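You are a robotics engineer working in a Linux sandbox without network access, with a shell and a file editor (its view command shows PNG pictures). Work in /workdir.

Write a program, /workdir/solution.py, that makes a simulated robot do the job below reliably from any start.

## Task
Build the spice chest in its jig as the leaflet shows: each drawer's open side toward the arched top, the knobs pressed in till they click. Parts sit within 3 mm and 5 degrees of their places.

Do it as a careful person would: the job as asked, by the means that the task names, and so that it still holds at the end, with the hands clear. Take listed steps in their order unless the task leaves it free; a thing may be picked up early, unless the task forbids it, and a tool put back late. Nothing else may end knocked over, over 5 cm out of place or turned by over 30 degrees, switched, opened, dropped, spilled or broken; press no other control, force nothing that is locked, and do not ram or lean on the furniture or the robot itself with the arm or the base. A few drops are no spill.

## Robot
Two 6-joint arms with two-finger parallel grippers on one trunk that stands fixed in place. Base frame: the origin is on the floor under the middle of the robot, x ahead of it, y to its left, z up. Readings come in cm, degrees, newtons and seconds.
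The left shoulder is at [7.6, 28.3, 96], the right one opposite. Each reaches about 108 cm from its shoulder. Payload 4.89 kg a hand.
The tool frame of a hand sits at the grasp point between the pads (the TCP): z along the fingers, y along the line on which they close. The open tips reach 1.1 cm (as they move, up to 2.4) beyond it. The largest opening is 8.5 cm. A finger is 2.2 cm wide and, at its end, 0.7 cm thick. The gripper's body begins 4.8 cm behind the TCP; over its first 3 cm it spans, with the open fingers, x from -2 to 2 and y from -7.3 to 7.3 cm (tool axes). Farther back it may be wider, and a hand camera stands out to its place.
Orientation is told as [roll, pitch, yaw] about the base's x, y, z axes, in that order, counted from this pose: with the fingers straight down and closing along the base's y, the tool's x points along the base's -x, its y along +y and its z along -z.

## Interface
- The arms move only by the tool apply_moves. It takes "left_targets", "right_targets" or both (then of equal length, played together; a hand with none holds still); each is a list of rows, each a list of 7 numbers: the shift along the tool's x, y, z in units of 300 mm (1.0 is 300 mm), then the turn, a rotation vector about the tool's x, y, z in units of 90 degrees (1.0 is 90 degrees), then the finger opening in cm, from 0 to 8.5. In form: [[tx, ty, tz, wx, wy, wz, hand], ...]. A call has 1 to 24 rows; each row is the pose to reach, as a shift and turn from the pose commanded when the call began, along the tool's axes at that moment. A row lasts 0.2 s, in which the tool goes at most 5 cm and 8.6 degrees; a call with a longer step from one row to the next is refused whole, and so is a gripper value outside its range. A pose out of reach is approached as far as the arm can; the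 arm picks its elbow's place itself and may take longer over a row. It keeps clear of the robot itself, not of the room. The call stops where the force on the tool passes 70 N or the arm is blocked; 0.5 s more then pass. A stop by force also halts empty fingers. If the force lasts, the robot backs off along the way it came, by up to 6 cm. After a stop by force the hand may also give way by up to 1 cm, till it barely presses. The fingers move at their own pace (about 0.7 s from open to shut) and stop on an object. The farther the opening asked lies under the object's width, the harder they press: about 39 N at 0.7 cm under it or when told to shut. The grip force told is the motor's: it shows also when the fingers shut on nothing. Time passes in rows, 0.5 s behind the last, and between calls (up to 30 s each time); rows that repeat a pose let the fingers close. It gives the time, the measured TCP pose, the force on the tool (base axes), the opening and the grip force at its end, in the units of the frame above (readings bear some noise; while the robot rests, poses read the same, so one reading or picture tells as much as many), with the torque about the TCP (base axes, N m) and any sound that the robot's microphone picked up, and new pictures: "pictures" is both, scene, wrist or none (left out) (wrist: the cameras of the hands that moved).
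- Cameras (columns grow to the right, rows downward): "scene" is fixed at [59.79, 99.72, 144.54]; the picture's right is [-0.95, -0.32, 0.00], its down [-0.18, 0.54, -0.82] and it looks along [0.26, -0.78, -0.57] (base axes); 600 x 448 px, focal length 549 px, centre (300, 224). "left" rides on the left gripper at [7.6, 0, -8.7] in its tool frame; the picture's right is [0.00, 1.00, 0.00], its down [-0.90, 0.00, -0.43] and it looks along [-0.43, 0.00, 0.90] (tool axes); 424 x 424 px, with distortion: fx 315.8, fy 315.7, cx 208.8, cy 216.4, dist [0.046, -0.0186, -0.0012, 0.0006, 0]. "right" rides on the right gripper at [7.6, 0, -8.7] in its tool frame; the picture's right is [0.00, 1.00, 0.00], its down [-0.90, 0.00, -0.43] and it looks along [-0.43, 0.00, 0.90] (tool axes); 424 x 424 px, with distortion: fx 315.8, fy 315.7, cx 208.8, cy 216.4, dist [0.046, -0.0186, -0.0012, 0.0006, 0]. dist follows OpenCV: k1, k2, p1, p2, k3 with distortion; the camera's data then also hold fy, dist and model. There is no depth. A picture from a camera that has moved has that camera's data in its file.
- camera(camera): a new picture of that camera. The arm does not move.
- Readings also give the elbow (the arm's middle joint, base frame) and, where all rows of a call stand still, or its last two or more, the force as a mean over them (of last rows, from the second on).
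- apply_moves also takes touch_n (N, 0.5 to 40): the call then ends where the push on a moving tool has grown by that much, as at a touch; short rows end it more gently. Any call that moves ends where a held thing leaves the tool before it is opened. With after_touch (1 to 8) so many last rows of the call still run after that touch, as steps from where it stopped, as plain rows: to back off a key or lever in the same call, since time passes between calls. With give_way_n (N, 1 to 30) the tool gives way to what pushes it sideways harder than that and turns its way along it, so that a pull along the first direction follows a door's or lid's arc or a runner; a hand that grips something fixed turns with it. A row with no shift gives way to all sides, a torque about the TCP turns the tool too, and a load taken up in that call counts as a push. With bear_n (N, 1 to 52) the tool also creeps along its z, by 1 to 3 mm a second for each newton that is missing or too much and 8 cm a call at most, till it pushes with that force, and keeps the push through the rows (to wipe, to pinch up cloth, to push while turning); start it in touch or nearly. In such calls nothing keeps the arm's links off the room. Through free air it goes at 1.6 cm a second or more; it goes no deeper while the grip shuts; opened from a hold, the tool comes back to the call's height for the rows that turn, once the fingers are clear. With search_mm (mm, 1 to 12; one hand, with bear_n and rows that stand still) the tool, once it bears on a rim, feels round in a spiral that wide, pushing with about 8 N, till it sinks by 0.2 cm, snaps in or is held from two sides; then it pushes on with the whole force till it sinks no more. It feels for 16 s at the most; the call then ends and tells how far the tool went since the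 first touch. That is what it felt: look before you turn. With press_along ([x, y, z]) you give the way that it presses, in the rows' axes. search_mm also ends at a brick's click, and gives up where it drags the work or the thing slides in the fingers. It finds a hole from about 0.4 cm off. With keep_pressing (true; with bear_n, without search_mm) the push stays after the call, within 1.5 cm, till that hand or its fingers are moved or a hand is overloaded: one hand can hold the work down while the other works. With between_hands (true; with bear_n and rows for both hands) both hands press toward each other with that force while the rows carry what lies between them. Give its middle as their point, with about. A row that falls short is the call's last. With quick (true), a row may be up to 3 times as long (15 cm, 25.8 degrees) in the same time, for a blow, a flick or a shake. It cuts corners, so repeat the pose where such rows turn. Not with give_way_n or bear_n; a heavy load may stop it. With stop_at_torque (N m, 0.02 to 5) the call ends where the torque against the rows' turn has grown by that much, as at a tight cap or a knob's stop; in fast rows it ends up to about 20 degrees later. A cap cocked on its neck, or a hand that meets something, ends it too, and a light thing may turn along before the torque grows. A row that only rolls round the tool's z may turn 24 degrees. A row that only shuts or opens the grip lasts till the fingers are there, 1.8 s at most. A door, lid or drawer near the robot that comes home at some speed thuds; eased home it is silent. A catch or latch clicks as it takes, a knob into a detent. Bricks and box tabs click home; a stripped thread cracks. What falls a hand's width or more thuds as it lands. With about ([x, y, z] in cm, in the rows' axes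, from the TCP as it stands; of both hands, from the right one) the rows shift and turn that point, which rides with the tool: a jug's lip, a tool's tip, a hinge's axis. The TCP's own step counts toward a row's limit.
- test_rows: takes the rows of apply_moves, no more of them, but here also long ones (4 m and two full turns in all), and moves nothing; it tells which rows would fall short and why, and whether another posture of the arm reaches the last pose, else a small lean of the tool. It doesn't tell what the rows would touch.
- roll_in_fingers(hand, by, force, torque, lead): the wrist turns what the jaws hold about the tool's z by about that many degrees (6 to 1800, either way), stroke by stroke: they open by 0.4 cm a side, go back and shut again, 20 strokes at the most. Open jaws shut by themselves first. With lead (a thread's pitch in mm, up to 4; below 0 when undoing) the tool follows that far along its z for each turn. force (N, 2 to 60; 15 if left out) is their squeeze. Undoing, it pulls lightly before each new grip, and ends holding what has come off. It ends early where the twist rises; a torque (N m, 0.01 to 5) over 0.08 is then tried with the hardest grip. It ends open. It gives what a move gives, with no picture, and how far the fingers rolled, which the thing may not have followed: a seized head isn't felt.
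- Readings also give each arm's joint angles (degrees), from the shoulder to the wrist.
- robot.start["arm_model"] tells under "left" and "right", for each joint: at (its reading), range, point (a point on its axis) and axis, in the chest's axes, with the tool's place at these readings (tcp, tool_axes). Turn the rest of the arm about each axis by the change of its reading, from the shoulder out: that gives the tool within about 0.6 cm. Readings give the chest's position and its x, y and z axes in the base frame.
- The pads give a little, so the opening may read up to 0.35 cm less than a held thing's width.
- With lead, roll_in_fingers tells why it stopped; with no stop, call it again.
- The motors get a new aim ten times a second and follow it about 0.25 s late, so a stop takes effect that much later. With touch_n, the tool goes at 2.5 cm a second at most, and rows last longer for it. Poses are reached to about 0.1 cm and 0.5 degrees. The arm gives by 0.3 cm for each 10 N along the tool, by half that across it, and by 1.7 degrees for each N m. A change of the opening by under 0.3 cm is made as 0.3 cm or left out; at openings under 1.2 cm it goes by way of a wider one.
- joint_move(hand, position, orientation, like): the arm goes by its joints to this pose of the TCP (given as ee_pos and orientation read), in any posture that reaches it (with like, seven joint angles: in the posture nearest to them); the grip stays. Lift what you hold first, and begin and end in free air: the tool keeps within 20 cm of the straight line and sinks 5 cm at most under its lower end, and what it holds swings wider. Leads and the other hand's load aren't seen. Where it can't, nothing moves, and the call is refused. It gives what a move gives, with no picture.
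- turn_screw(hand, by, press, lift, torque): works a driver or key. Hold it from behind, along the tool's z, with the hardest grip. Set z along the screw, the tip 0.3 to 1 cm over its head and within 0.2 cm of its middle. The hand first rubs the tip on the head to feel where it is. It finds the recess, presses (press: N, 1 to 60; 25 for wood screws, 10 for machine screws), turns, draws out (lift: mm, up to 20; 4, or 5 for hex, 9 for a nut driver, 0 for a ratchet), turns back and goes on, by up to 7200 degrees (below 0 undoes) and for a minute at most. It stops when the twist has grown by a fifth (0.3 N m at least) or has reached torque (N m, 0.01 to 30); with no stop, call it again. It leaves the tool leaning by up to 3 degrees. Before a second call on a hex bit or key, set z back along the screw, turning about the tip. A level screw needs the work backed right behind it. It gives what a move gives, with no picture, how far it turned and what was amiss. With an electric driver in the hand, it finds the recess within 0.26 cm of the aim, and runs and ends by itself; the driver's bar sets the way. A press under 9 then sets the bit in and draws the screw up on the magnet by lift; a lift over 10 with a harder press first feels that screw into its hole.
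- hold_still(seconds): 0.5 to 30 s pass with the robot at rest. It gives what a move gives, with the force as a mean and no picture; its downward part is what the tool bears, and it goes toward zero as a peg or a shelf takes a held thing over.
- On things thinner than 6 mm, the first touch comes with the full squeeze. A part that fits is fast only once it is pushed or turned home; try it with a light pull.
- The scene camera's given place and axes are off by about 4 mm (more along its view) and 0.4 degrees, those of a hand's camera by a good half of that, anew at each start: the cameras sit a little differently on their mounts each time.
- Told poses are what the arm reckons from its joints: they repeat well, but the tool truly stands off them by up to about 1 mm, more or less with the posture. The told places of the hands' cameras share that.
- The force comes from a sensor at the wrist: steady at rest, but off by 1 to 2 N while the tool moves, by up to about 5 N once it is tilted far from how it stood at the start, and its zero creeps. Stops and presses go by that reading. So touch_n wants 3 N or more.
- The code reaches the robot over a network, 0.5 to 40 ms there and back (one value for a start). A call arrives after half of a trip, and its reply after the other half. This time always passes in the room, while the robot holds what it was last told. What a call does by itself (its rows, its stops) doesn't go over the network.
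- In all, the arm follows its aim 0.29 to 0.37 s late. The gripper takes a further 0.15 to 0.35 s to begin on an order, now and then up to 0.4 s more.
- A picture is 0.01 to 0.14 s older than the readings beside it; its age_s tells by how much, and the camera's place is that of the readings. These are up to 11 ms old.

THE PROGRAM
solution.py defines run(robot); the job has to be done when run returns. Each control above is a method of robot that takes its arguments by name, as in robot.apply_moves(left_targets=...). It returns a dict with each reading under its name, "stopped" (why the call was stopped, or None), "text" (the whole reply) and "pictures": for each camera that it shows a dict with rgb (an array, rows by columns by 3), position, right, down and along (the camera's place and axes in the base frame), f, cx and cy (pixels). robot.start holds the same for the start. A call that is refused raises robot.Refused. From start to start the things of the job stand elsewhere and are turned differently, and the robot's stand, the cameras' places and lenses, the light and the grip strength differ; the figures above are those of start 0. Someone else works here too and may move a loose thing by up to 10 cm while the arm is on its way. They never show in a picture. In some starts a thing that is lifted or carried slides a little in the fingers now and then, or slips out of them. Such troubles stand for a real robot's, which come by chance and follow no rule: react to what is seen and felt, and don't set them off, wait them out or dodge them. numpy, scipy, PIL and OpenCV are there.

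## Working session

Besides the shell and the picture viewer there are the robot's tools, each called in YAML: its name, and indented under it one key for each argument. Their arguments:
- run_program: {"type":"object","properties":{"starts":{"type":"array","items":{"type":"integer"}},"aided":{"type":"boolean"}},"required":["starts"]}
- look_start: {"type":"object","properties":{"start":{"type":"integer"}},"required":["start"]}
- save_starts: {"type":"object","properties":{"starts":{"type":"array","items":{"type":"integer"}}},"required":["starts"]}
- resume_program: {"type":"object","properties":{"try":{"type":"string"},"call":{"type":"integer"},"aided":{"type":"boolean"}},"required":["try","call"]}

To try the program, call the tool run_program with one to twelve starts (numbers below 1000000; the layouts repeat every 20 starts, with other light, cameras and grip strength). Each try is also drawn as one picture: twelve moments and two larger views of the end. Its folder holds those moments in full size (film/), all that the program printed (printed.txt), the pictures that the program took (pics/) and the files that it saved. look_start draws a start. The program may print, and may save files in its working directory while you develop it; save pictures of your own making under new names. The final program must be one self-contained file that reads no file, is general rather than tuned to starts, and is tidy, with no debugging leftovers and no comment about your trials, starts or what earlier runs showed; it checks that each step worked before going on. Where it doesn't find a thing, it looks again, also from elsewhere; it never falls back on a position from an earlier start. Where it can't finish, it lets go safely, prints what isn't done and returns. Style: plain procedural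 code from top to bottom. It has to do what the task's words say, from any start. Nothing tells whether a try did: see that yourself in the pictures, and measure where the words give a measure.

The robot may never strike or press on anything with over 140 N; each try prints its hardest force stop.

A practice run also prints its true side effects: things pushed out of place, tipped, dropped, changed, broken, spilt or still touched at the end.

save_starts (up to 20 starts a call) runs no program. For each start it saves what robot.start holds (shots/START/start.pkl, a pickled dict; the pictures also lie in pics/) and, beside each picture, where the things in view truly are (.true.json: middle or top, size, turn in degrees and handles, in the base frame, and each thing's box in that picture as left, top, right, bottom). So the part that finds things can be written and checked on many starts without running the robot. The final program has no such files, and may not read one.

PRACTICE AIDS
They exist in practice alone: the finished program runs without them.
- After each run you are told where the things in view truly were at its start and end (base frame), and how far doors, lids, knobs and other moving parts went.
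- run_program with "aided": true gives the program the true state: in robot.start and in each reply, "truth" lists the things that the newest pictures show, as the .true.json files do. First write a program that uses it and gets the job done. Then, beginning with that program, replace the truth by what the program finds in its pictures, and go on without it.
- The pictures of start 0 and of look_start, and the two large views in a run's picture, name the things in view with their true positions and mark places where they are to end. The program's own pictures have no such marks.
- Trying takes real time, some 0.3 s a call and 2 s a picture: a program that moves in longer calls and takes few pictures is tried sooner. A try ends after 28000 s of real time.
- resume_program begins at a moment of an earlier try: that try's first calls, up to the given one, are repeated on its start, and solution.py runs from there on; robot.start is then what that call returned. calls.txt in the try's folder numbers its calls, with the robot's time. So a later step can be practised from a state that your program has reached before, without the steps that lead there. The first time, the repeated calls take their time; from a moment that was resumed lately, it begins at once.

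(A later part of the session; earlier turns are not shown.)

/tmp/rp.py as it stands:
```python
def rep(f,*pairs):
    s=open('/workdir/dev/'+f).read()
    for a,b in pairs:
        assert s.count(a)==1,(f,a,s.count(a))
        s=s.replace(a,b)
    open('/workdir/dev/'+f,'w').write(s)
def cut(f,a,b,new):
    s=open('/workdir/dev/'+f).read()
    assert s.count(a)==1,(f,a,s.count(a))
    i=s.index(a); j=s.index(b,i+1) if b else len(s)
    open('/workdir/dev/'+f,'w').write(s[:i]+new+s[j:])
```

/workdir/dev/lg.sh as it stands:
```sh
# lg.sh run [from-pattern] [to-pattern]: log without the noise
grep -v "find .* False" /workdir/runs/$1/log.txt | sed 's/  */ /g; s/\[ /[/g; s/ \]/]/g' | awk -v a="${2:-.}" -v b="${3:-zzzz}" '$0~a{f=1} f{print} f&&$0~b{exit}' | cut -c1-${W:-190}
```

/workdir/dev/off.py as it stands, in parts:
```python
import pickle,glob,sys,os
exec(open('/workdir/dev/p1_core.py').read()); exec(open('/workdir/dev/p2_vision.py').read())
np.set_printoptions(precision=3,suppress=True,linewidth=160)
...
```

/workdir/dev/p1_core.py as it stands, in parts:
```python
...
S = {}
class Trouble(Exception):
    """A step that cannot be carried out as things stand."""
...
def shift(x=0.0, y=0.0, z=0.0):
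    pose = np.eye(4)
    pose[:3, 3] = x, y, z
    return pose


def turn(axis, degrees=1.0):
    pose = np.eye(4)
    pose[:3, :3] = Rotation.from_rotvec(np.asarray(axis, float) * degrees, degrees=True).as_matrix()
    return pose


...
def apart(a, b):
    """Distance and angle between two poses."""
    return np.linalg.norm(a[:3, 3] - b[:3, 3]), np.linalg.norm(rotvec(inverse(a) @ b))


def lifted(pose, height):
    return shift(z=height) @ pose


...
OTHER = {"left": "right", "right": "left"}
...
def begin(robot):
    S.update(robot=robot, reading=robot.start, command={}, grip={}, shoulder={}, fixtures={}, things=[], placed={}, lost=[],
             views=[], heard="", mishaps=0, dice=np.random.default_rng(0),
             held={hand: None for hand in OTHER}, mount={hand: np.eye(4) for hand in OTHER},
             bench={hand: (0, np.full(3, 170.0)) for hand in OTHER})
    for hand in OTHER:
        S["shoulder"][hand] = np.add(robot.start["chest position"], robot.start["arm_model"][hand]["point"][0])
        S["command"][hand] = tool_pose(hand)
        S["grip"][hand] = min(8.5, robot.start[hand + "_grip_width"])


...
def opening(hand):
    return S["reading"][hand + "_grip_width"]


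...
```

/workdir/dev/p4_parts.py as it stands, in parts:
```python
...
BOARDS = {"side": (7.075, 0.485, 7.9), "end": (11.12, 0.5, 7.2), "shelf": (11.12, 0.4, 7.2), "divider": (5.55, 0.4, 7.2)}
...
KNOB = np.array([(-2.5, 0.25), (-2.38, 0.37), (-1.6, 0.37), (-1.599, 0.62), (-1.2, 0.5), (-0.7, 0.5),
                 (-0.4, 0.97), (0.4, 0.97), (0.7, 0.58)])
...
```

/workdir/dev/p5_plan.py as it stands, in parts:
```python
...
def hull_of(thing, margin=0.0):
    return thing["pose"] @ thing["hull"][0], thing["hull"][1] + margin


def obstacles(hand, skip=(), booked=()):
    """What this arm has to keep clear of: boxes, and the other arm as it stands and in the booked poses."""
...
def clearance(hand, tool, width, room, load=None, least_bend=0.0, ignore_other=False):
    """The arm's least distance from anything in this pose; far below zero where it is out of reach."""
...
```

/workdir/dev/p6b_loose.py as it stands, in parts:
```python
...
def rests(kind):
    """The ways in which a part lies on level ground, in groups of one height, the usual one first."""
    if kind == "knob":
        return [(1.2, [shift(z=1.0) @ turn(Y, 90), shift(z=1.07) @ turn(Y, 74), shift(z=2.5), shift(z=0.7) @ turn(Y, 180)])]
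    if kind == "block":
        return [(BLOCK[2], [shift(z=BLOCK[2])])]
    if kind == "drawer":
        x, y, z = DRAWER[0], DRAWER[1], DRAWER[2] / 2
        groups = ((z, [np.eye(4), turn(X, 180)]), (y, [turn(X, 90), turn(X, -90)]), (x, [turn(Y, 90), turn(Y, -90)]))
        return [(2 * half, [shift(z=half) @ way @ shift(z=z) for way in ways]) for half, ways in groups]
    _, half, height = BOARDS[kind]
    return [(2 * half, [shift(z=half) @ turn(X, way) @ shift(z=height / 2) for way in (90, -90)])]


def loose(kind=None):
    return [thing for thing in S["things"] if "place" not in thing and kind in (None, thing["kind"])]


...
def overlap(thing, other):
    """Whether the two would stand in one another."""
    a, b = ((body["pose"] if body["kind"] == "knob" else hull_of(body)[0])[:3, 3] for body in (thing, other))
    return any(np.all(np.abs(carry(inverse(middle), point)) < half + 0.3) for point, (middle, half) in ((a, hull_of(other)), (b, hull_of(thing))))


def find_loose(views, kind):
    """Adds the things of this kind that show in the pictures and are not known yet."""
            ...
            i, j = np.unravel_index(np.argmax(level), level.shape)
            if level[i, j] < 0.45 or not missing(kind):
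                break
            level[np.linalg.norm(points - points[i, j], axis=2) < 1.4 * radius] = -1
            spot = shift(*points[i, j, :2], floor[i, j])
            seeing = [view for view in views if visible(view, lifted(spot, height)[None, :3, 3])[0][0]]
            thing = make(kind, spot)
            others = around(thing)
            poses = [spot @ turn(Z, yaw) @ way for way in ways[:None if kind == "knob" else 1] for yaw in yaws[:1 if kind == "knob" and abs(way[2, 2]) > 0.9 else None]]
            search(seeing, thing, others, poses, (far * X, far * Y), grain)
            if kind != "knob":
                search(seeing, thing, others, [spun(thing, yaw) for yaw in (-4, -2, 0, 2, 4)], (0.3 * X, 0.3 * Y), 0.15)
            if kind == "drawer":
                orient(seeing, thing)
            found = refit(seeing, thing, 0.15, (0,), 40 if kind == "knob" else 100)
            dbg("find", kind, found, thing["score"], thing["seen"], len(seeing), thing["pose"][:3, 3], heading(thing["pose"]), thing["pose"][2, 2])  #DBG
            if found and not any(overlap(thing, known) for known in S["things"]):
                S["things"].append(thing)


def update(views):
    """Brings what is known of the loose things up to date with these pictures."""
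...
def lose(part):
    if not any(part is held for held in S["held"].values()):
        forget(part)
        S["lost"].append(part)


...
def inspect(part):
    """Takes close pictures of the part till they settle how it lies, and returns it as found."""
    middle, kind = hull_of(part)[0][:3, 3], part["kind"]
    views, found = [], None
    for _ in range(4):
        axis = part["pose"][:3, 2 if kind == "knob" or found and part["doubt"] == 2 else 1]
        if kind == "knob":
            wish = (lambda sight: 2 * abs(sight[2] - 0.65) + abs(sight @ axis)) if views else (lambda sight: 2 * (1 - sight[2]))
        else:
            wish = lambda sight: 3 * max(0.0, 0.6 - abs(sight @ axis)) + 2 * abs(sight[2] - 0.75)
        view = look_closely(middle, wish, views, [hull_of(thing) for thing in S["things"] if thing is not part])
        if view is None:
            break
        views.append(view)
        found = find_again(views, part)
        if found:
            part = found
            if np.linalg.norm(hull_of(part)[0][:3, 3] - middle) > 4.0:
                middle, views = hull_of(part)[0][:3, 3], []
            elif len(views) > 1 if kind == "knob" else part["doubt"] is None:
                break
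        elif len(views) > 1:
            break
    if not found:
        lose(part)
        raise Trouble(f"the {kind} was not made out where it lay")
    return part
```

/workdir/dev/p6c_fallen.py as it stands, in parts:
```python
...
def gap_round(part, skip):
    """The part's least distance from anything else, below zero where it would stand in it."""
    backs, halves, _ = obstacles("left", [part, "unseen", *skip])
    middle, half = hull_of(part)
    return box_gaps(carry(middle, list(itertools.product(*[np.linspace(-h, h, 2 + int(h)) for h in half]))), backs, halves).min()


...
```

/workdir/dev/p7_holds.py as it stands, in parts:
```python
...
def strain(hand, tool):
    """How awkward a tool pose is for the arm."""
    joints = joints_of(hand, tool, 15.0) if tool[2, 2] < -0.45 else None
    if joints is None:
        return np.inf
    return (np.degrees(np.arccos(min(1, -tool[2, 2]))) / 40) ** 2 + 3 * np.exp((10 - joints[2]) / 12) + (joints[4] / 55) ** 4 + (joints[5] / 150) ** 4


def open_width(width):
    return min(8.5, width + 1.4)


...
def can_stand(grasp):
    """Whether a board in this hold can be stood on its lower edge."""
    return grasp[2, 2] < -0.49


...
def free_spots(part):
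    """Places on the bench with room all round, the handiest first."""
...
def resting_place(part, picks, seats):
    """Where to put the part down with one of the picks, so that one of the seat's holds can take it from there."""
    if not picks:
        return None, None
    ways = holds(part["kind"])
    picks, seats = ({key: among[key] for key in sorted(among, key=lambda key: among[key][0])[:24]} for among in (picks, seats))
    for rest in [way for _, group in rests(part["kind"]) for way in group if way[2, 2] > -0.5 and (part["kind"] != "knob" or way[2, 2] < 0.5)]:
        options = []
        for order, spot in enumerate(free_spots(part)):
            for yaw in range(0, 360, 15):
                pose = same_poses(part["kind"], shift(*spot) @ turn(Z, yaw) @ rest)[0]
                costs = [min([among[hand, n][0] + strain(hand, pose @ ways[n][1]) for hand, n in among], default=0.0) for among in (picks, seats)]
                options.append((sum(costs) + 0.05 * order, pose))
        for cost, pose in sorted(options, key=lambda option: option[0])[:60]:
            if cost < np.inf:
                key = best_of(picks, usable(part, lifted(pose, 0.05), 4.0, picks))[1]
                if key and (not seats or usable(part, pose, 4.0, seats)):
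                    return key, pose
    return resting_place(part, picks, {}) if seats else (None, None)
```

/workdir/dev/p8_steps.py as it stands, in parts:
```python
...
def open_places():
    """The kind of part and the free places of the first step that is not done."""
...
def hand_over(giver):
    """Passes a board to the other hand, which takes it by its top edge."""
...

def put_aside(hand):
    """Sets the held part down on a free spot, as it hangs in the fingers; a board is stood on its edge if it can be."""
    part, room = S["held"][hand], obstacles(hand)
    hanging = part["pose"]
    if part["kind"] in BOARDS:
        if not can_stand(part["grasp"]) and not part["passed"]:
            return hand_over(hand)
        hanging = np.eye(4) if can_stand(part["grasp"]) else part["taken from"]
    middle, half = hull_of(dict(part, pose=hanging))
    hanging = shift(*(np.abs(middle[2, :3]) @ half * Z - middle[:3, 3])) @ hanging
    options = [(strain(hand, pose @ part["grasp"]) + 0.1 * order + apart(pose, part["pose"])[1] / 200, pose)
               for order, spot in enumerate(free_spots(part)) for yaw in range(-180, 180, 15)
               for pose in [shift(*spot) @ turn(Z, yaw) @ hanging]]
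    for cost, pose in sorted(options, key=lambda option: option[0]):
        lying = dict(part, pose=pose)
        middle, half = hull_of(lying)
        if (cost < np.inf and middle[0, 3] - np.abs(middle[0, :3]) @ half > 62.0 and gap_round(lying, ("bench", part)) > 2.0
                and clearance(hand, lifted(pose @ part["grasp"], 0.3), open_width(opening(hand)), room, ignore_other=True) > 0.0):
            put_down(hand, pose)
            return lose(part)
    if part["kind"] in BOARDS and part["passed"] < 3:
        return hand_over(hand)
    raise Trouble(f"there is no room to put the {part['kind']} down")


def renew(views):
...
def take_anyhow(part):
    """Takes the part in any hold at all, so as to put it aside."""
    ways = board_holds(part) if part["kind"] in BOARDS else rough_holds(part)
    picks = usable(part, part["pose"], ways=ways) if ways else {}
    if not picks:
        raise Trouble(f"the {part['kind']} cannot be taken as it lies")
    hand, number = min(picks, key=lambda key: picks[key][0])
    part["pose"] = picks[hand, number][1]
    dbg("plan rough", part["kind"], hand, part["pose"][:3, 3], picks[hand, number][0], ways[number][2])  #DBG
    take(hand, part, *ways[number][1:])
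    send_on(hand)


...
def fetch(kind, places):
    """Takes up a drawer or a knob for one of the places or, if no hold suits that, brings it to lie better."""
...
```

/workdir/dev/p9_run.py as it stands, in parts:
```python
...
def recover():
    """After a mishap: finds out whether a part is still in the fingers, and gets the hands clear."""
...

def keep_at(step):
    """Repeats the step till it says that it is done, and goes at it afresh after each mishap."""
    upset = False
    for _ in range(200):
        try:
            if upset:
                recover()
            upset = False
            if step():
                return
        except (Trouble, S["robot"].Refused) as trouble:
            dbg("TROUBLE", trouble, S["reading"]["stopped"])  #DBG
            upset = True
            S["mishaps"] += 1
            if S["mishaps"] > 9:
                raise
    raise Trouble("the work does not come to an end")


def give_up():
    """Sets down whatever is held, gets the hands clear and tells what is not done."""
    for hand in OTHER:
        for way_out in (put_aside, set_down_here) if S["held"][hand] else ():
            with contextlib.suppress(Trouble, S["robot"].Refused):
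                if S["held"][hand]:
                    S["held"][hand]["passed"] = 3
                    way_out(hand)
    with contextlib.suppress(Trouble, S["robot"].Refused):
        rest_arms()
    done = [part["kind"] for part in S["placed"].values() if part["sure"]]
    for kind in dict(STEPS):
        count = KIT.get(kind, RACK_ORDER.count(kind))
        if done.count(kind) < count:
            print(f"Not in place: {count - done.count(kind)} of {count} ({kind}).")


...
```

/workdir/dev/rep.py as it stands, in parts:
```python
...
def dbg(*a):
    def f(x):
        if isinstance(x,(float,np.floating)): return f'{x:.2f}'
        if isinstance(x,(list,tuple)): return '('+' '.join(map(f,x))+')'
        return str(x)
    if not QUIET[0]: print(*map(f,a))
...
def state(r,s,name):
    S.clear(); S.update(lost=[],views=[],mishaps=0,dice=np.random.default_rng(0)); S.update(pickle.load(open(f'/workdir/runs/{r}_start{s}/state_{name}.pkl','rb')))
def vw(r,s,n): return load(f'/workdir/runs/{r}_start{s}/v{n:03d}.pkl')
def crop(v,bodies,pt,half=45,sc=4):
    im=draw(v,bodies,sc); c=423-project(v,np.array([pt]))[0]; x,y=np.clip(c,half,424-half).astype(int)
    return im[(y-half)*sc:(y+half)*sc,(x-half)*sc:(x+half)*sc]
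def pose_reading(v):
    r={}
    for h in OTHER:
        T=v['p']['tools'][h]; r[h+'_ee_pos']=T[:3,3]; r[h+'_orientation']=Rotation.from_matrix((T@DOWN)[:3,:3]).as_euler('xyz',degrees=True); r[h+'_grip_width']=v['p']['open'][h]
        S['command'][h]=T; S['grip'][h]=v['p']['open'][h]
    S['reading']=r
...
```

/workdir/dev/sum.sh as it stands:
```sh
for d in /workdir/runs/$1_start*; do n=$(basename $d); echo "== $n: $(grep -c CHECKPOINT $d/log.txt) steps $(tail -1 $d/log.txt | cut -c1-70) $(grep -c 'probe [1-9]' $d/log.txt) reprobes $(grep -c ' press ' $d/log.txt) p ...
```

```bash
cd /workdir/dev; sed -i 's/TROUBLE\\|LOST\\|probe \[3-9\]\\|EVENT\\|seek/TROUBLE\\|DROPPED\\|probe [3-9]\\|EVENT\\|seek/' sum.sh; sh sum.sh 030 12
```

```text
== 030_start83: 67 steps 4012s p493 GAVE UP the work does not come to an end 8 reprobes 5 presses 47 rough 2 via
154s p28 probe 3 None [0.03 -0.04 0.13] 0.04 [0.05 -0.02 0.03] [0.13 -0.12 0.22]
221s p41 probe 3 None [-2.33 1.28 5.05] -0.12 [0.02 0.01 0.34] [0.06 -0.22 -0.27]
229s p43 probe 4 None [1.82 0.81 4.37] 0.18 [-0.02 0.04 0.29] [-0.07 0.48 0.18]
236s p45 probe 5 None [-2.3 0.85 5.52] -0.22 [-0.04 0.05 0.27] [0.14 -0.57 -0.18]
238s p45 TROUBLE the side does not go in
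541s p98 DROPPED drawer thud [70.21 -8.82 94.18]
541s p98 TROUBLE a part slipped out of the fingers
558s p101 seek drawer True 3
920s p156 seek drawer True 3
1300s p208 DROPPED knob None [68.91 -9.08 80.74]
1300s p208 TROUBLE a part slipped out of the fingers
1329s p211 seek knob True 3
== 030_start90: 22 steps 3061s p305 GAVE UP the drawer was not made out where it lay 0 reprobes 0 presses 0 rough 0 via
494s p88 DROPPED drawer None [81.93 8.36 94.13]
494s p88 TROUBLE a part slipped out of the fingers
498s p88 EVENT thud, thud, thud, thud None [87.91 23.71 97.37] 8.23
758s p104 seek drawer True 6
992s p146 TROUBLE the drawer was not made out where it lay
1061s p151 seek drawer True 5
1086s p153 TROUBLE the drawer was not made out where it lay
1295s p169 seek drawer True 6
1309s p171 TROUBLE the drawer was not made out where it lay
1528s p187 seek drawer True 6
1543s p189 TROUBLE the drawer was not made out where it lay
1776s p205 seek drawer True 6
== 030_start91: 25 steps 1593s p238 DONE 3 reprobes 6 presses 2 rough 0 via
230s p32 probe 3 None [0.13 0.3 0.04] 0.04 [0.05 -0.04 0.01] [0.23 0.09 0.18]
743s p120 TROUBLE the drawer in the fingers was not made out
763s p126 TROUBLE the drawer has turned in the fingers
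793s p129 seek drawer True 3
933s p152 DROPPED drawer None [97.27 -46.83 91.98]
933s p152 TROUBLE a part slipped out of the fingers
952s p155 seek drawer True 3
1357s p207 seek knob True 3
1446s p219 DROPPED knob None [88.34 -22.68 83.52]
1446s p219 TROUBLE a part slipped out of the fingers
1468s p222 seek knob True 3
1479s p224 TROUBLE the knob was not made out where it lay
== 030_start92: 23 steps 1522s p214 DONE 0 reprobes 6 presses 0 rough 3 via
471s p78 DROPPED drawer thud [83.16 -8.51 94.15]
471s p78 TROUBLE a part slipped out of the fingers
487s p81 seek drawer True 3
979s p149 EVENT thud 
979s p149 TROUBLE a part slipped out of the fingers 
1007s p152 seek knob True 3
1414s p200 DROPPED knob None [72. 4.54 83.8]
1414s p200 TROUBLE a part slipped out of the fingers
1436s p203 seek knob True 3
== 030_start94: 31 steps 1738s p279 GAVE UP the knob was not made out where it lay 6 reprobes 5 presses 2 rough 1 via
147s p28 probe 3 None [-1.12 -0.27 -0.3] 0.12 [0.02 0. 0.01] [0.34 0.19 -0.07]
213s p41 probe 3 None [0.5 1.82 0.89] 0.04 [0.03 -0.01 -0.01] [0.22 0.15 -0.18]
662s p120 DROPPED drawer thud [69.91 -17.7 91.91]
662s p120 TROUBLE a part slipped out of the fingers
682s p123 seek drawer True 3
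1179s p190 DROPPED knob None [90.5 -22.06 83.62]
1179s p190 TROUBLE a part slipped out of the fingers
1199s p193 seek knob True 3
1305s p207 seek knob True 6
1399s p222 TROUBLE the knob was not made out where it lay
1424s p225 seek knob True 3
1443s p227 TROUBLE the knob was not made out where it lay
== 030_start95: 25 steps 1425s p211 DONE 0 reprobes 6 presses 2 rough 0 via
379s p68 EVENT None 
379s p68 TROUBLE a part slipped out of the fingers 
401s p71 seek divider True 3
745s p122 DROPPED drawer None [82.15 13.7 94.22]
745s p122 TROUBLE a part slipped out of the fingers
760s p125 seek drawer True 3
1052s p167 DROPPED knob thud [70.97 7.4 93.93]
1052s p167 TROUBLE a part slipped out of the fingers
1071s p170 seek knob True 3
1187s p185 seek knob True 3
1324s p200 seek knob True 3
== 030_start98: 23 steps 1524s p218 DONE 1 reprobes 6 presses 1 rough 3 via
450s p80 DROPPED drawer None [84.24 -4.49 93.9]
450s p80 TROUBLE a part slipped out of the fingers
472s p83 seek drawer True 3
1130s p171 DROPPED knob thud [73.39 -5.8 96.53]
1130s p171 TROUBLE a part slipped out of the fingers
1149s p174 seek knob True 3
1425s p207 seek knob True 3
== 030_start99: 22 steps 1365s p208 DONE 1 reprobes 6 presses 0 rough 1 via
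550s p98 DROPPED drawer thud [70.87 12.87 92.37]
550s p98 TROUBLE a part slipped out of the fingers
568s p101 seek drawer True 3
984s p162 DROPPED knob None [61.46 -3.21 93.68]
984s p162 TROUBLE a part slipped out of the fingers
1006s p165 seek knob True 3
```

```bash
cd /workdir/dev; for s in 83 91 94; do echo == $s; W=150 sh lg.sh 030_start$s "CHECKPOINT survey" "CHECKPOINT 2" | grep "grasp\|aim off\|probe\|PLACED\|down" ; done | cut -c1-130
```

```text
== 83
81s p17 grasp side tilt 0 offset 0 depth 1.50 flip 0 lean 0
128s p22 aim off [-0.03 -0.04 0.05] [0.13 -0.16 0.19] seat [0. 11.65 7.2]
132s p22 probe 0 None [-3.09 0.65 5.66] 0.25 [0.03 0.04 0.36] [0.03 0.24 0.19]
135s p24 aim off [-0.03 0.02 -0.02] [0.24 -0.13 0.31] seat [0. 11.65 7.2]
139s p24 probe 1 None [-2.61 0.34 5.37] 0.12 [0.05 0.06 0.25] [-0.06 0.77 -0.19]
143s p26 aim off [0.05 0.03 0.03] [-0.1 0.43 -0.21] seat [0. 11.65 7.2]
146s p26 probe 2 None [-0.74 -0.11 7.58] -0.23 [0. -0.09 0.43] [0.1 -0.07 -0.21]
150s p28 aim off [-0.04 -0.03 0.05] [0.13 -0.12 -0.28] seat [0. 11.65 7.2]
154s p28 probe 3 None [0.03 -0.04 0.13] 0.04 [0.05 -0.02 0.03] [0.13 -0.12 0.22]
156s p28 down False [0.04 -0.02 0.01] [-0.2 0.14 -0.05] [-0.06 -0.08 0.01]
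160s p30 PLACED side [0. 11.65] 0.94 480.00 [0.05 0.03 -0.02] [-0.11 0.1 0.27]
160s p30 grasp side tilt -16 offset 0 depth 1.50 flip 0 lean 0
195s p35 aim off [-0.07 0.04 -0.02] [-0.08 0.21 -0.35] seat [0. -11.65 7.2]
199s p35 probe 0 None [1.98 0.38 4.] -0.01 [-0.04 0.03 -0.01] [0.02 0.31 0.17]
203s p37 aim off [-0.02 -0.04 -0.02] [0.16 -0.2 0.16] seat [0. -11.65 7.2]
206s p37 probe 1 None [-2.57 0.9 4.91] -0.15 [-0.05 -0.02 0.3] [0.25 -0.6 0.09]
210s p39 aim off [-0.04 0.02 -0.04] [0.14 -0.12 0.16] seat [0. -11.65 7.2]
214s p39 probe 2 None [0.16 0.21 6.59] 0.22 [0.02 -0.06 0.42] [-0.05 0.18 0.1]
217s p41 aim off [0.02 -0.05 -0.04] [0.15 -0.22 0.16] seat [0. -11.65 7.2]
221s p41 probe 3 None [-2.33 1.28 5.05] -0.12 [0.02 0.01 0.34] [0.06 -0.22 -0.27]
225s p43 aim off [0.03 0.02 -0.] [-0.07 0.28 0.18] seat [-0. -11.65 7.2]
229s p43 probe 4 None [1.82 0.81 4.37] 0.18 [-0.02 0.04 0.29] [-0.07 0.48 0.18]
232s p45 aim off [0.03 0.04 -0.] [-0.05 0.33 0.16] seat [0. -11.65 7.2]
236s p45 probe 5 None [-2.3 0.85 5.52] -0.22 [-0.04 0.05 0.27] [0.14 -0.57 -0.18]
255s p49 aim off [0.01 0. -0.03] [-0.05 -0.07 0.21] seat [-0. -11.65 7.2]
259s p49 probe 0 None [-0.4 0.41 0.53] -0.01 [0.02 0.02 0.01] [-0.05 -0.07 0.21]
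260s p49 down False [0.01 0.03 0.04] [-0.47 0.05 0.31] [0.03 -0.05 0.]
264s p51 PLACED side [0. -11.65] 0.85 376.00 [0.03 0.01 -0.03] [0.16 0.02 0.15]
== 91
156s p21 grasp side tilt 0 offset 0 depth 1.50 flip 0 lean 0
204s p26 aim off [-0.03 0.01 0.07] [-0.05 -0.11 -0.26] seat [0. 11.65 7.2]
207s p26 probe 0 None [-3.73 1.23 6.17] 0.23 [0.05 0.09 0.38] [-0.05 0.59 -0.06]
211s p28 aim off [0.04 -0.05 -0.01] [-0.07 0.25 -0.19] seat [0. 11.65 7.2]
215s p28 probe 1 None [-3.85 1.57 6.98] 0.27 [0.07 0.05 0.37] [-0.17 0.75 -0.19]
218s p30 aim off [0.04 0.07 0.01] [-0.05 0.17 -0.19] seat [0. 11.65 7.2]
222s p30 probe 2 None [-1.14 0.01 4.42] -0.14 [-0.03 -0.07 -0.03] [0.25 -0.13 0.01]
226s p32 aim off [0. -0.04 -0.] [0.23 0.09 0.18] seat [0. 11.65 7.2]
230s p32 probe 3 None [0.13 0.3 0.04] 0.04 [0.05 -0.04 0.01] [0.23 0.09 0.18]
232s p32 down False [0.03 -0.03 0.02] [0.19 0.19 0.17] [0.01 -0.01 -0.01]
236s p34 PLACED side [0. 11.65] 0.87 481.00 [0.03 0.04 -0.01] [-0.15 0.13 0.2]
236s p34 grasp side tilt -20 offset -2.90 depth 1.50 flip 0 lean 0
270s p39 aim off [-0. 0. -0.05] [0.16 0.26 0.05] seat [0. -11.65 7.2]
274s p39 probe 0 None [0.59 0.59 0.71] 0.01 [-0.05 0.08 -0.04] [-0.12 -0.04 -0.05]
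276s p39 down False [-0.03 0.02 0.06] [0.21 1.58 0.29] [0.07 0.02 -0.09]
280s p41 PLACED side [0. -11.65] 0.81 389.00 [-0.06 0.05 0.01] [0.01 0.01 -0.04]
== 94
74s p17 grasp side tilt 0 offset 0 depth 1.50 flip 0 lean 0
121s p22 aim off [-0.11 -0.03 0.01] [-0.03 0.05 -0.11] seat [0. 11.65 7.2]
125s p22 probe 0 None [-3.79 0.01 4.39] 0.03 [0.03 0.02 0.24] [-0.03 0.25 -0.11]
129s p24 aim off [0.13 -0.03 -0.02] [-0.06 1.76 -0.04] seat [0. 11.65 7.2]
132s p24 probe 1 None [-3. 1.07 4.37] 0.02 [0.04 0.05 0.25] [0.14 0.15 -0.04]
136s p26 aim off [0.06 -0.04 0.01] [0.16 1.16 -0.08] seat [0. 11.65 7.2]
140s p26 probe 2 None [-4.3 -0.78 5.61] 0.07 [0.05 0.02 0.34] [-0.04 0.46 -0.19]
143s p28 aim off [0.05 0. -0.02] [0.24 0.19 -0.08] seat [-0. 11.65 7.2]
147s p28 probe 3 None [-1.12 -0.27 -0.3] 0.12 [0.02 0. 0.01] [0.34 0.19 -0.07]
149s p28 down False [0.03 0. 0.02] [-0.99 0.04 -0.29] [0.05 -0.04 0.]
152s p30 PLACED side [0. 11.65] 0.91 483.00 [0.05 0.01 -0.01] [-0.38 0.05 -0.11]
152s p30 grasp side tilt -20 offset -2.90 depth 1.50 flip 0 lean 0
187s p35 aim off [0.06 0. -0.01] [-0.02 -0.23 -0.14] seat [-0. -11.65 7.2]
191s p35 probe 0 None [-0.83 0.06 6.71] 0.05 [-0.06 -0.01 0.41] [-0.11 -0.13 -0.17]
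195s p37 aim off [-0.03 -0. -0.] [-0.08 -0.19 -0.13] seat [0. -11.65 7.2]
198s p37 probe 1 None [0.88 0.85 5.25] 0.09 [0.03 0.06 0.23] [0.2 0.31 0.27]
202s p39 aim off [-0.03 -0.05 -0.01] [-0.02 0.02 -0.21] seat [0. -11.65 7.2]
205s p39 probe 2 None [-1.08 1.14 7.87] 0.02 [-0.03 -0.04 0.42] [-0.02 0.02 0.29]
209s p41 aim off [0. -0.04 -0.07] [0.03 0.05 0.35] seat [-0. -11.65 7.2]
213s p41 probe 3 None [0.5 1.82 0.89] 0.04 [0.03 -0.01 -0.01] [0.22 0.15 -0.18]
214s p41 down False [0.01 0.02 -0.03] [0.29 0.88 0.59] [0.04 0.04 0.02]
218s p43 PLACED side [0. -11.65] 0.82 403.00 [-0. 0.05 -0.06] [0.15 -0.1 -0.15]
```

```bash
cd /workdir/dev; W=150 sh lg.sh 030_start83 "CHECKPOINT 18" zzz | grep -v "PLACED\|CHECKPOINT" | head -24; echo; W=150 sh lg.sh 030_start94 "DROPPED knob" zzz | grep -v "PLACED\|CHECKPOINT\|held\|aim off\|probe\|down\|press\|EVENT" | head -44
```

```text
1402s p220 pairing ((20.00))
1409s p221 find knob True 1.00 48.00 1 [69.17 -6.61 74.7] -179.75 -1.00
1412s p222 find knob True 0.97 145.00 2 [69.18 -6.61 74.76] 179.54 -1.00
1412s p222 pairing ((20.00))
1412s p222 plan rough knob right [69.18 -6.61 74.76] 0.75 1.95
1424s p223 before pick knob right 0.89 84.00 [0.01 0. -0.02] [0.41 0.46 3.47]
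1429s p223 gripped 1.92 [1.15 0.79 0.12] [-0.09 0.12 0.01] [-0.03 -0.1 -0.04]
1433s p223 lifted None 1.92 [0.57 0.57 -1.1]
1439s p223 put down False [70.01 -16.3 76.63] [-0. -0.01 0.] [0.84 0.46 -0.29]
1459s p226 find knob True 0.89 244.00 3 [70.08 -17.01 74.73] -175.31 -1.00
1459s p226 seek knob True 3
1459s p226 pairing ((20.00))
1466s p227 find knob True 1.00 48.00 1 [70.05 -16.97 74.7] 179.95 -1.00
1469s p228 find knob True 0.99 140.00 2 [70.06 -16.97 74.73] -177.90 -1.00
1469s p228 pairing ((20.00))
1469s p228 plan rough knob right [70.06 -16.97 74.73] 0.79 1.95
1481s p229 before pick knob right 0.90 84.00 [-0.03 0.01 -0.01] [0.75 0.42 -0.99]
1485s p229 gripped 1.92 [0.88 0.92 -0.21] [-0.1 0.14 0.02] [0.04 0.04 0.03]
1489s p229 lifted None 1.92 [0.71 0.83 -0.93]
1495s p229 put down False [70.02 -16.31 76.63] [0.02 -0. 0.01] [1.4 0.89 0.35]
1515s p232 find knob True 0.91 244.00 3 [70.1 -17.12 74.73] -173.75 -1.00
1515s p232 seek knob True 3
1515s p232 pairing ((20.00))
1522s p233 find knob True 1.00 48.00 1 [70.06 -17.08 74.7] 179.85 -1.00

1179s p190 DROPPED knob None [90.5 -22.06 83.62]
1179s p190 TROUBLE a part slipped out of the fingers None
1181s p190 LOST knob 0.00 [90.5 -22.06 83.62] [91.05 -21.2 81.95]
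1199s p193 find knob True 0.83 269.00 3 [76.62 -30.93 75.07] 62.07 -0.03
1199s p193 find knob True 0.64 173.00 3 [89.69 -20.8 75.03] 131.69 0.45
1199s p193 seek knob True 3
1199s p193 pairing ((50.00 50.00) (50.00 50.00))
1206s p194 find knob True 0.75 96.00 1 [76.5 -30.83 75.06] -123.21 0.15
1210s p195 pairing ((50.00 50.00) (50.00 50.00))
1210s p195 plan rough knob right [76.54 -30.88 75.09] 0.79 3.31
1219s p196 before pick knob right 0.75 81.00 [0.03 0.01 -0.02] [-0.58 -1.79 -0.68]
1223s p196 gripped 3.27 [-0.3 -0.47 0.39] [0.12 -0.02 0.03] [0.01 0. -0.01]
1227s p196 lifted None 3.27 [0.11 0.5 0.31]
1248s p199 gone knob [89.69 -20.8 75.03] 0.43 282.00
1248s p199 find knob True 0.91 286.00 3 [73.1 -25.54 75.12] -99.90 0.32
1305s p207 find knob True 0.58 213.00 3 [89.71 -20.86 75.1] -152.94 0.32
1305s p207 seek knob True 6
1305s p207 pairing ((2.00 2.00) (50.00 50.00))
1310s p208 find knob True 1.00 100.00 1 [73.1 -25.47 75.06] -68.24 0.33
1313s p209 gone knob [89.71 -20.86 75.1] 0.49 76.00
1313s p209 find knob True 0.98 177.00 2 [73.11 -25.5 75.11] -85.18 0.29
1313s p209 pairing ((2.00 2.00))
1313s p209 plan knob right [73.11 -25.5 75.11] tilt 28.14 45.00 camera up -0.71 2.00 via None [2.85 7.7]
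1320s p210 before pick knob right 1.00 89.00 [0.07 -0.04 -0.03] [-0.92 -0.25 0.02]
1325s p210 gripped 1.94 [0.59 -1.18 -0.6] [0.25 0.08 -0.01] [0.02 0.03 0.04]
1329s p210 lifted None 1.94 [0.13 -1.28 -1.51]
1389s p220 find knob True 0.58 295.00 4 [89.7 -20.91 75.13] -148.49 0.35
1389s p220 pairing ((50.00))
1394s p221 find knob True 0.79 103.00 1 [89.77 -20.8 75.07] 85.53 0.36
1399s p222 TROUBLE the knob was not made out where it lay None
1424s p225 find knob True 0.59 224.00 3 [89.65 -20.89 75.08] -149.44 0.30
1424s p225 seek knob True 3
1424s p225 pairing ((50.00))
1443s p227 TROUBLE the knob was not made out where it lay None
1469s p231 find knob True 0.57 261.00 4 [89.63 -20.88 75.12] -162.84 0.30
1469s p231 seek knob True 4
1469s p231 pairing ((50.00))
1476s p232 find knob True 0.88 103.00 1 [89.8 -20.76 75.07] 85.80 0.34
1480s p233 TROUBLE the knob was not made out where it lay None
1494s p236 find knob True 0.61 293.00 3 [89.7 -20.82 75.05] 108.89 0.05
1494s p236 seek knob True 3
1494s p236 pairing ((20.00))
1503s p238 TROUBLE the knob was not made out where it lay None
1526s p242 find knob True 0.59 338.00 4 [89.72 -20.86 75.09] -156.16 0.32
```

```bash
cd /workdir/dev; cat ov2.py | head -30; python3 - <<'E'
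exec(open('/workdir/dev/rep.py').read())
state('030','94','lost2')
ims=[]
for n in (221,222,232,233,237,238):
    v=vw('030','94',n); ims.append(crop(v,[],(89.7,-20.85,75.05),45,4))
im=np.vstack([np.hstack(ims[:3]),np.hstack(ims[3:])]); cv2.imwrite('/tmp/a.png',im[...,::-1] if im.dtype==np.uint8 else im)
E
```

```text
# ov2.py scale cols run:n ... overlay over several runs
exec(open('/workdir/dev/off.py').read())
def bodies_of(v):
    out=[back_board(v['p']['back'])] if v['p']['back'] is not None else []
    for k,p in v['p']['things']: out.append(board(k,p,EITHER) if k in BOARDS else globals()[k](p))
    return out
sc=float(sys.argv[1]); cols=int(sys.argv[2]); ims=[]
for a in sys.argv[3:]:
    r,s,n=a.split(':'); v=load(f'/workdir/runs/{r}_start{s}/v{int(n):03d}.pkl'); S['mount']=v['p']['mount']
    ims.append(draw(v,bodies_of(v) if sc>0 else [],abs(sc)))
grid(ims,cols)[ WARN:0@0.832] global loadsave.cpp:1063 imwrite_ Unsupported depth image for selected encoder is fallbacked to CV_8U.
```

View /tmp/a.png

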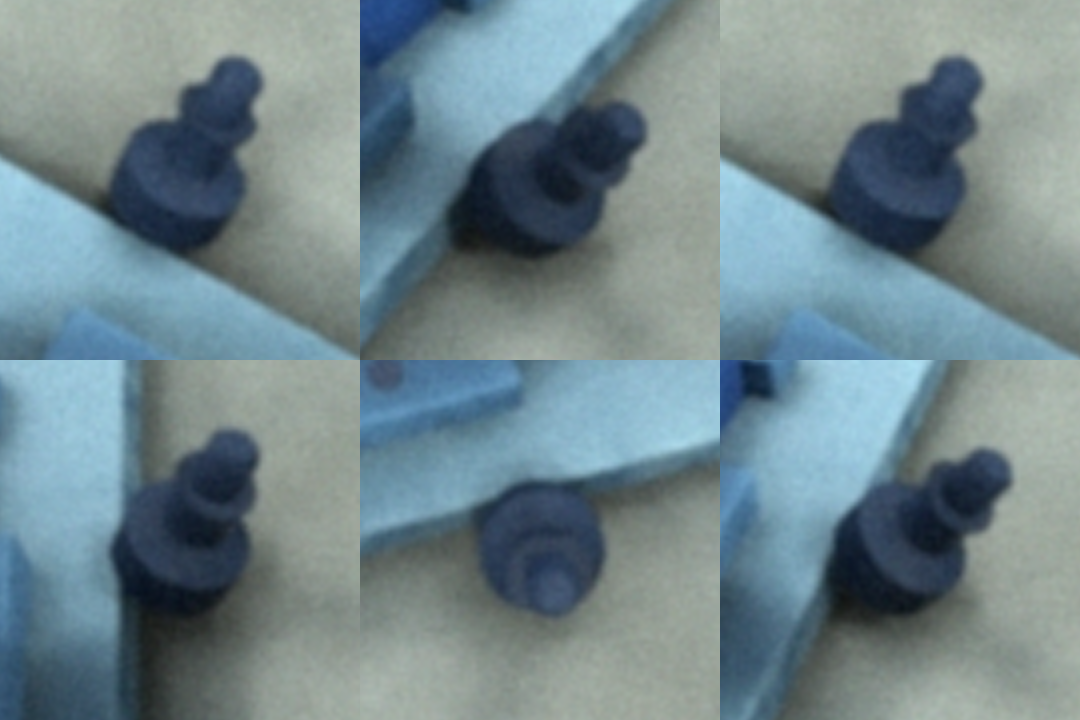

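```bash
cd /workdir/dev; W=150 sh lg.sh 030_start90 "DROPPED drawer" zzz | grep -v "PLACED.* 0\.[0-6]\|CHECKPOINT\|held\|aim off\|probe\|down\|press\|EVENT\|pairing" | head -30; grep -h "fallen drawer" /workdir/runs/030*/log.txt | cut -c1-100; tail -4 p8_steps.py
```

```text
494s p88 DROPPED drawer None [81.93 8.36 94.13]
494s p88 TROUBLE a part slipped out of the fingers None
500s p88 LOST drawer 0.00 [81.93 8.34 94.13] [82.13 8.34 94.87]
518s p91 gone knob [63.05 12.68 75.06] 0.00 193.00
589s p93 find drawer True 0.75 175.00 1 [74.27 -26.84 81.23] 44.86 1.00
589s p93 find knob True 0.61 76.00 1 [101.81 -66.73 75.05] 120.64 0.30
758s p104 find drawer True 0.63 101.00 1 [76.9 27.63 82.03] 90.04 1.00
758s p104 seek drawer True 6
770s p105 find drawer True 1.00 178.00 1 [87.62 -19.71 81.15] -37.42 1.00
770s p105 plan drawer right [87.62 -19.71 81.15] tilt 7.72 7.50 camera up -0.13 6.80 via None [-2.85 -7.7]
776s p106 before pick drawer right 1.00 186.00 [0. -0.04 0.04] [-0.03 -0.07 -0.15]
782s p106 gripped 6.80 [-0.57 -0.59 0.76] [0.11 -0.06 -0.01] [-0.02 -0.01 0.03]
788s p106 lifted None 6.80 [-0.84 -0.32 -0.58]
804s p112 inside False [-0.01 0.02 -0.] [-0. -0.22 -0.07] [-0.37 -0.69 -0.06]
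818s p115 find drawer True 0.97 184.00 1 [74.16 -27.37 81.19] -133.16 1.00
818s p115 plan drawer left [74.16 -27.37 81.19] tilt 22.73 22.50 camera up -0.38 6.80 via None [-2.85 0.]
829s p116 before pick drawer left 0.98 186.00 [0.13 -0.08 0.02] [0.01 -0.03 -0.06]
835s p116 gripped 6.80 [-0.18 -0.02 1.92] [0.03 0.06 0.02] [0.01 0.05 0.05]
841s p116 lifted None 6.80 [0.28 0.55 -0.29]
860s p122 inside False [-0.01 0.04 -0.06] [-0.57 0.09 -0.07] [-0.89 0.08 0.52]
873s p125 find drawer True 1.00 183.00 1 [102.98 -20.95 81.2] -55.99 1.00
873s p125 plan drawer right [102.98 -20.95 81.2] tilt 30.25 30.00 camera up -0.50 6.80 via None [2.85 -7.7]
878s p126 before pick drawer right 1.00 186.00 [0.06 0.06 0.01] [-0.09 -0.07 -0.05]
885s p126 gripped 6.80 [-1.7 -0.79 1.32] [0.05 -0.1 -0.05] [0.01 -0.01 -0.02]
890s p126 lifted None 6.80 [-1.09 -0.85 0.11]
913s p132 inside False [0.05 -0.02 -0.01] [0.07 -0.04 0.17] [-0.16 0.38 -0.84]
927s p135 find drawer True 0.91 264.00 1 [89.72 -9.44 81.17] 154.41 1.00
927s p135 plan drawer left [89.72 -9.44 81.17] tilt 22.61 22.50 camera up -0.38 4.80 via None [-2.85 7.7]
939s p136 before pick drawer left 1.00 176.00 [0.06 -0.14 0.03] [-0.18 0.09 0.09]
945s p136 gripped 4.79 [-0.05 -0.39 1.4] [0.01 0.08 0.02] [0.04 0.07 -0.07]
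793s p129 fallen drawer 0.92 616.00 [ 89.96 -33.98  77.63] [-0. -0.  1.] -90.07
952s p155 fallen drawer 0.88 845.00 [ 97.37 -46.75  77.62] [-0. -0.  1.] 83.57
        take(hand, part, grasp, width, place @ turn(Z, spin))
    else:
        take(hand, part, grasp, width)
        put_down(hand, rest)
```

```bash
cd /workdir/dev; python3 ov2.py 1 3 030:90:87 030:90:89 030:90:90 030:90:91 030:90:92 030:90:93
```

```text
(no output)
```

View /tmp/a.png

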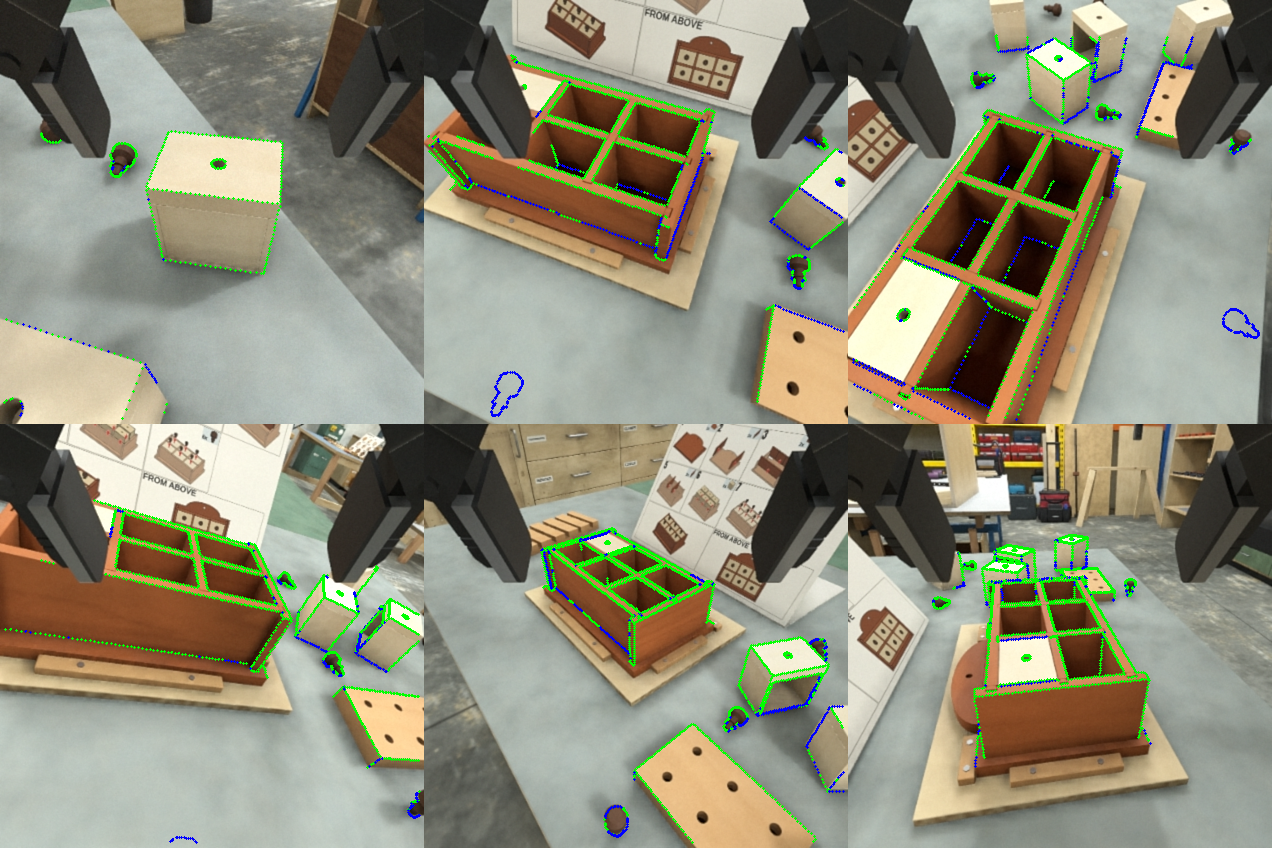

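```bash
cd /workdir/dev; cat > /tmp/e2.py <<'E'
exec(open('/tmp/rp.py').read())
rep('p6b_loose.py',
('''        return [(1.2, [shift(z=1.0) @ turn(Y, 90), shift(z=1.07) @ turn(Y, 74), shift(z=2.5), shift(z=0.7) @ turn(Y, 180)])]
''','''        return [(1.2, [shift(z=max(KNOB @ (-np.cos(tilt), np.sin(tilt)))) @ turn(Y, np.degrees(tilt)) for tilt in np.radians([90, 74, 0, 180, 115, 142])])]
'''),
('''yaws[:1 if kind == "knob" and abs(way[2, 2]) > 0.9 else None]''','''yaws[:1 if kind == "knob" and abs(way[2, 2]) > 0.9 else None]'''),
('''            if found and not any(overlap(thing, known) for known in S["things"]):
''','''            if found and not any(overlap(thing, known) for known in S["things"] + S["phantoms"] * (thing["score"] < 0.78)):
'''),
('''    if not found:
        lose(part)
''','''    if not found:
        S["phantoms"].append(part)
        lose(part)
'''))
rep('p1_core.py',('''placed={}, lost=[],
             views=[],''','''placed={}, lost=[],
             phantoms=[], views=[],'''))
rep('p7_holds.py',('''    for rest in [way for _, group in rests(part["kind"]) for way in group if way[2, 2] > -0.5 and (part["kind"] != "knob" or way[2, 2] < 0.5)]:''',
'''    for rest in [way for _, group in rests(part["kind"]) for way in group if way[2, 2] > -0.1 and (part["kind"] != "knob" or way[2, 2] < 0.5)]:'''))
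cut('p8_steps.py','def put_aside(hand):','''    if part["kind"] in BOARDS and part["passed"] < 3:''','''def put_aside(hand):
    """Sets the held part down on a free spot: a board on its edge and a knob on its side, as far as the hold allows."""
    part, room = S["held"][hand], obstacles(hand)
    stances, options = [(0.0, part["pose"], 0.0)], []
    if part["kind"] in BOARDS:
        if not can_stand(part["grasp"]) and not part["passed"]:
            return hand_over(hand)
        stances = [(0.0, np.eye(4) if can_stand(part["grasp"]) else part["taken from"], 0.0)]
    if part["kind"] == "knob":
        rolled = [turn(part["pose"][:3, :3] @ part["grasp"][:3, 1], angle) @ part["pose"] for angle in range(-90, 91, 15)]
        stances = [(12 * pose[2, 2] ** 2 + 2 * gap, pose, gap) for pose in rolled for gap in (0.0, 0.6)]
    spots = free_spots(part)
    for bother, stance, gap in stances:
        middle, half = hull_of(dict(part, pose=stance))
        stance = shift(*((np.abs(middle[2, :3]) @ half + gap) * Z - middle[:3, 3])) @ stance
        options += [(bother + strain(hand, pose @ part["grasp"]) + 0.1 * order + apart(pose, part["pose"])[1] / 200, pose)
                    for order, spot in enumerate(spots) for yaw in range(-180, 180, 15) for pose in [shift(*spot) @ turn(Z, yaw) @ stance]]
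    for cost, pose in sorted(options, key=lambda option: option[0]):
        lying = dict(part, pose=pose)
        middle, half = hull_of(lying)
        if (cost < np.inf and middle[0, 3] - np.abs(middle[0, :3]) @ half > 62.0 and gap_round(lying, ("bench", part)) > 2.0
                and clearance(hand, lifted(pose @ part["grasp"], 0.3 * (part["kind"] != "knob")), open_width(opening(hand)), room, ignore_other=True) > 0.0):
            put_down(hand, pose)
            return lose(part)
''')
rep('p8_steps.py',('''    hand, number = min(picks, key=lambda key: picks[key][0])
''','''    hand, number = min(picks, key=lambda key: picks[key][0])
    S["mishaps"] += 1
'''))
cut('p9_run.py','def keep_at(step):','def give_up():','''def keep_at(step):
    """Repeats the step till it says that it is done, and goes at it afresh after each mishap."""
    upset, last = False, "the work makes no headway"
    for _ in range(200):
        if S["mishaps"] > 14:
            break
        try:
            if upset:
                recover()
            upset = False
            if step():
                return
        except (Trouble, S["robot"].Refused) as trouble:
            dbg("TROUBLE", trouble, S["reading"]["stopped"])  #DBG
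            upset, last = True, str(trouble)
            S["mishaps"] += 1
    raise Trouble(last)


''')
E
python3 /tmp/e2.py; sed -i "s/S.update(lost=\[\],views=\[\]/S.update(phantoms=[],lost=[],views=[]/" rep.py; grep -n "def cut" -A6 /tmp/rp.py; grep -n "passed\"\] < 3" -B3 -A3 p8_steps.py
cat > /tmp/t17.py <<'E'
exec(open('/workdir/dev/rep.py').read())
import os
r,s='030','94'
print([f for f in os.listdir(f'/workdir/runs/{r}_start{s}') if 'lost' in f])
state(r,s,'lost4'); 
for ns in ((223,224,225),(226,),(226,227),(232,),(232,233),(237,238)):
    vs=[vw(r,s,n) for n in ns]; S['things']=[t for t in S['things'] if 'place' in t or t['kind']!='knob']; t0=time.time()
    print(ns); find_loose(vs,'knob'); print(round(time.time()-t0,1))
pose_reading(vs[-1]); part=loose('knob')[0]; 
def take(hand,part,grasp,width,place=None,*a):
    T=part['pose']@grasp; print('   take',hand,'direct' if place is not None else 'aside',grasp[:3,3].round(1),'w',width,'tilt',round(np.degrees(np.arccos(-T[2,2]))))
    part.update(grasp=grasp,passed=0); S['held'][hand]=part; S['reading'][hand+'_grip_width']=width; part['pose']=lifted(part['pose'],7)
def put_down(hand,pose):
    T=pose@S['held'][hand]['grasp']; print('   put',pose[:3,3].round(1),'knob tilt',np.degrees(np.arccos(pose[2,2])).round(),'tool tilt',np.degrees(np.arccos(-T[2,2])).round()); S['held'][hand]=None
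def inspect(p): return p
for pose in (part['pose'],shift(70,-17,74.7)@turn(Y,180)):
    part['pose']=pose; S['things']=[t for t in S['things'] if t is not part]+[part]
    t0=time.time(); fetch('knob',open_places()[1])
    for h in OTHER:
        if S['held'][h]: put_aside(h)
    print(round(time.time()-t0,1))
E
python3 /tmp/t17.py | grep -v False
```

```text
7:def cut(f,a,b,new):
8-    s=open('/workdir/dev/'+f).read()
9-    assert s.count(a)==1,(f,a,s.count(a))
10-    i=s.index(a); j=s.index(b,i+1) if b else len(s)
11-    open('/workdir/dev/'+f,'w').write(s[:i]+new+s[j:])
199-                and clearance(hand, lifted(pose @ part["grasp"], 0.3 * (part["kind"] != "knob")), open_width(opening(hand)), room, ignore_other=True) > 0.0):
200-            put_down(hand, pose)
201-            return lose(part)
202:    if part["kind"] in BOARDS and part["passed"] < 3:
203-        return hand_over(hand)
204-    raise Trouble(f"there is no room to put the {part['kind']} down")
205-
['state_lost6.pkl', 'state_lost8.pkl', 'state_lost7.pkl', 'state_lost10.pkl', 'state_lost12.pkl', 'state_lost9.pkl', 'state_lost1.pkl', 'state_lost3.pkl', 'state_lost5.pkl', 'state_lost11.pkl', 'state_lost2.pkl', 'state_lost4.pkl']
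(223, 224, 225)
find knob True 0.90 213.00 3 [ 89.731 -20.84   74.98 ] -82.86 -0.81Traceback (most recent call last):
  File "/tmp/t17.py", line 8, in <module>
    print(ns); find_loose(vs,'knob'); print(round(time.time()-t0,1))
               ~~~~~~~~~~^^^^^^^^^^^
  File "<string>", line 133, in find_loose
TypeError: can't multiply sequence by non-int of type 'numpy.bool'
```

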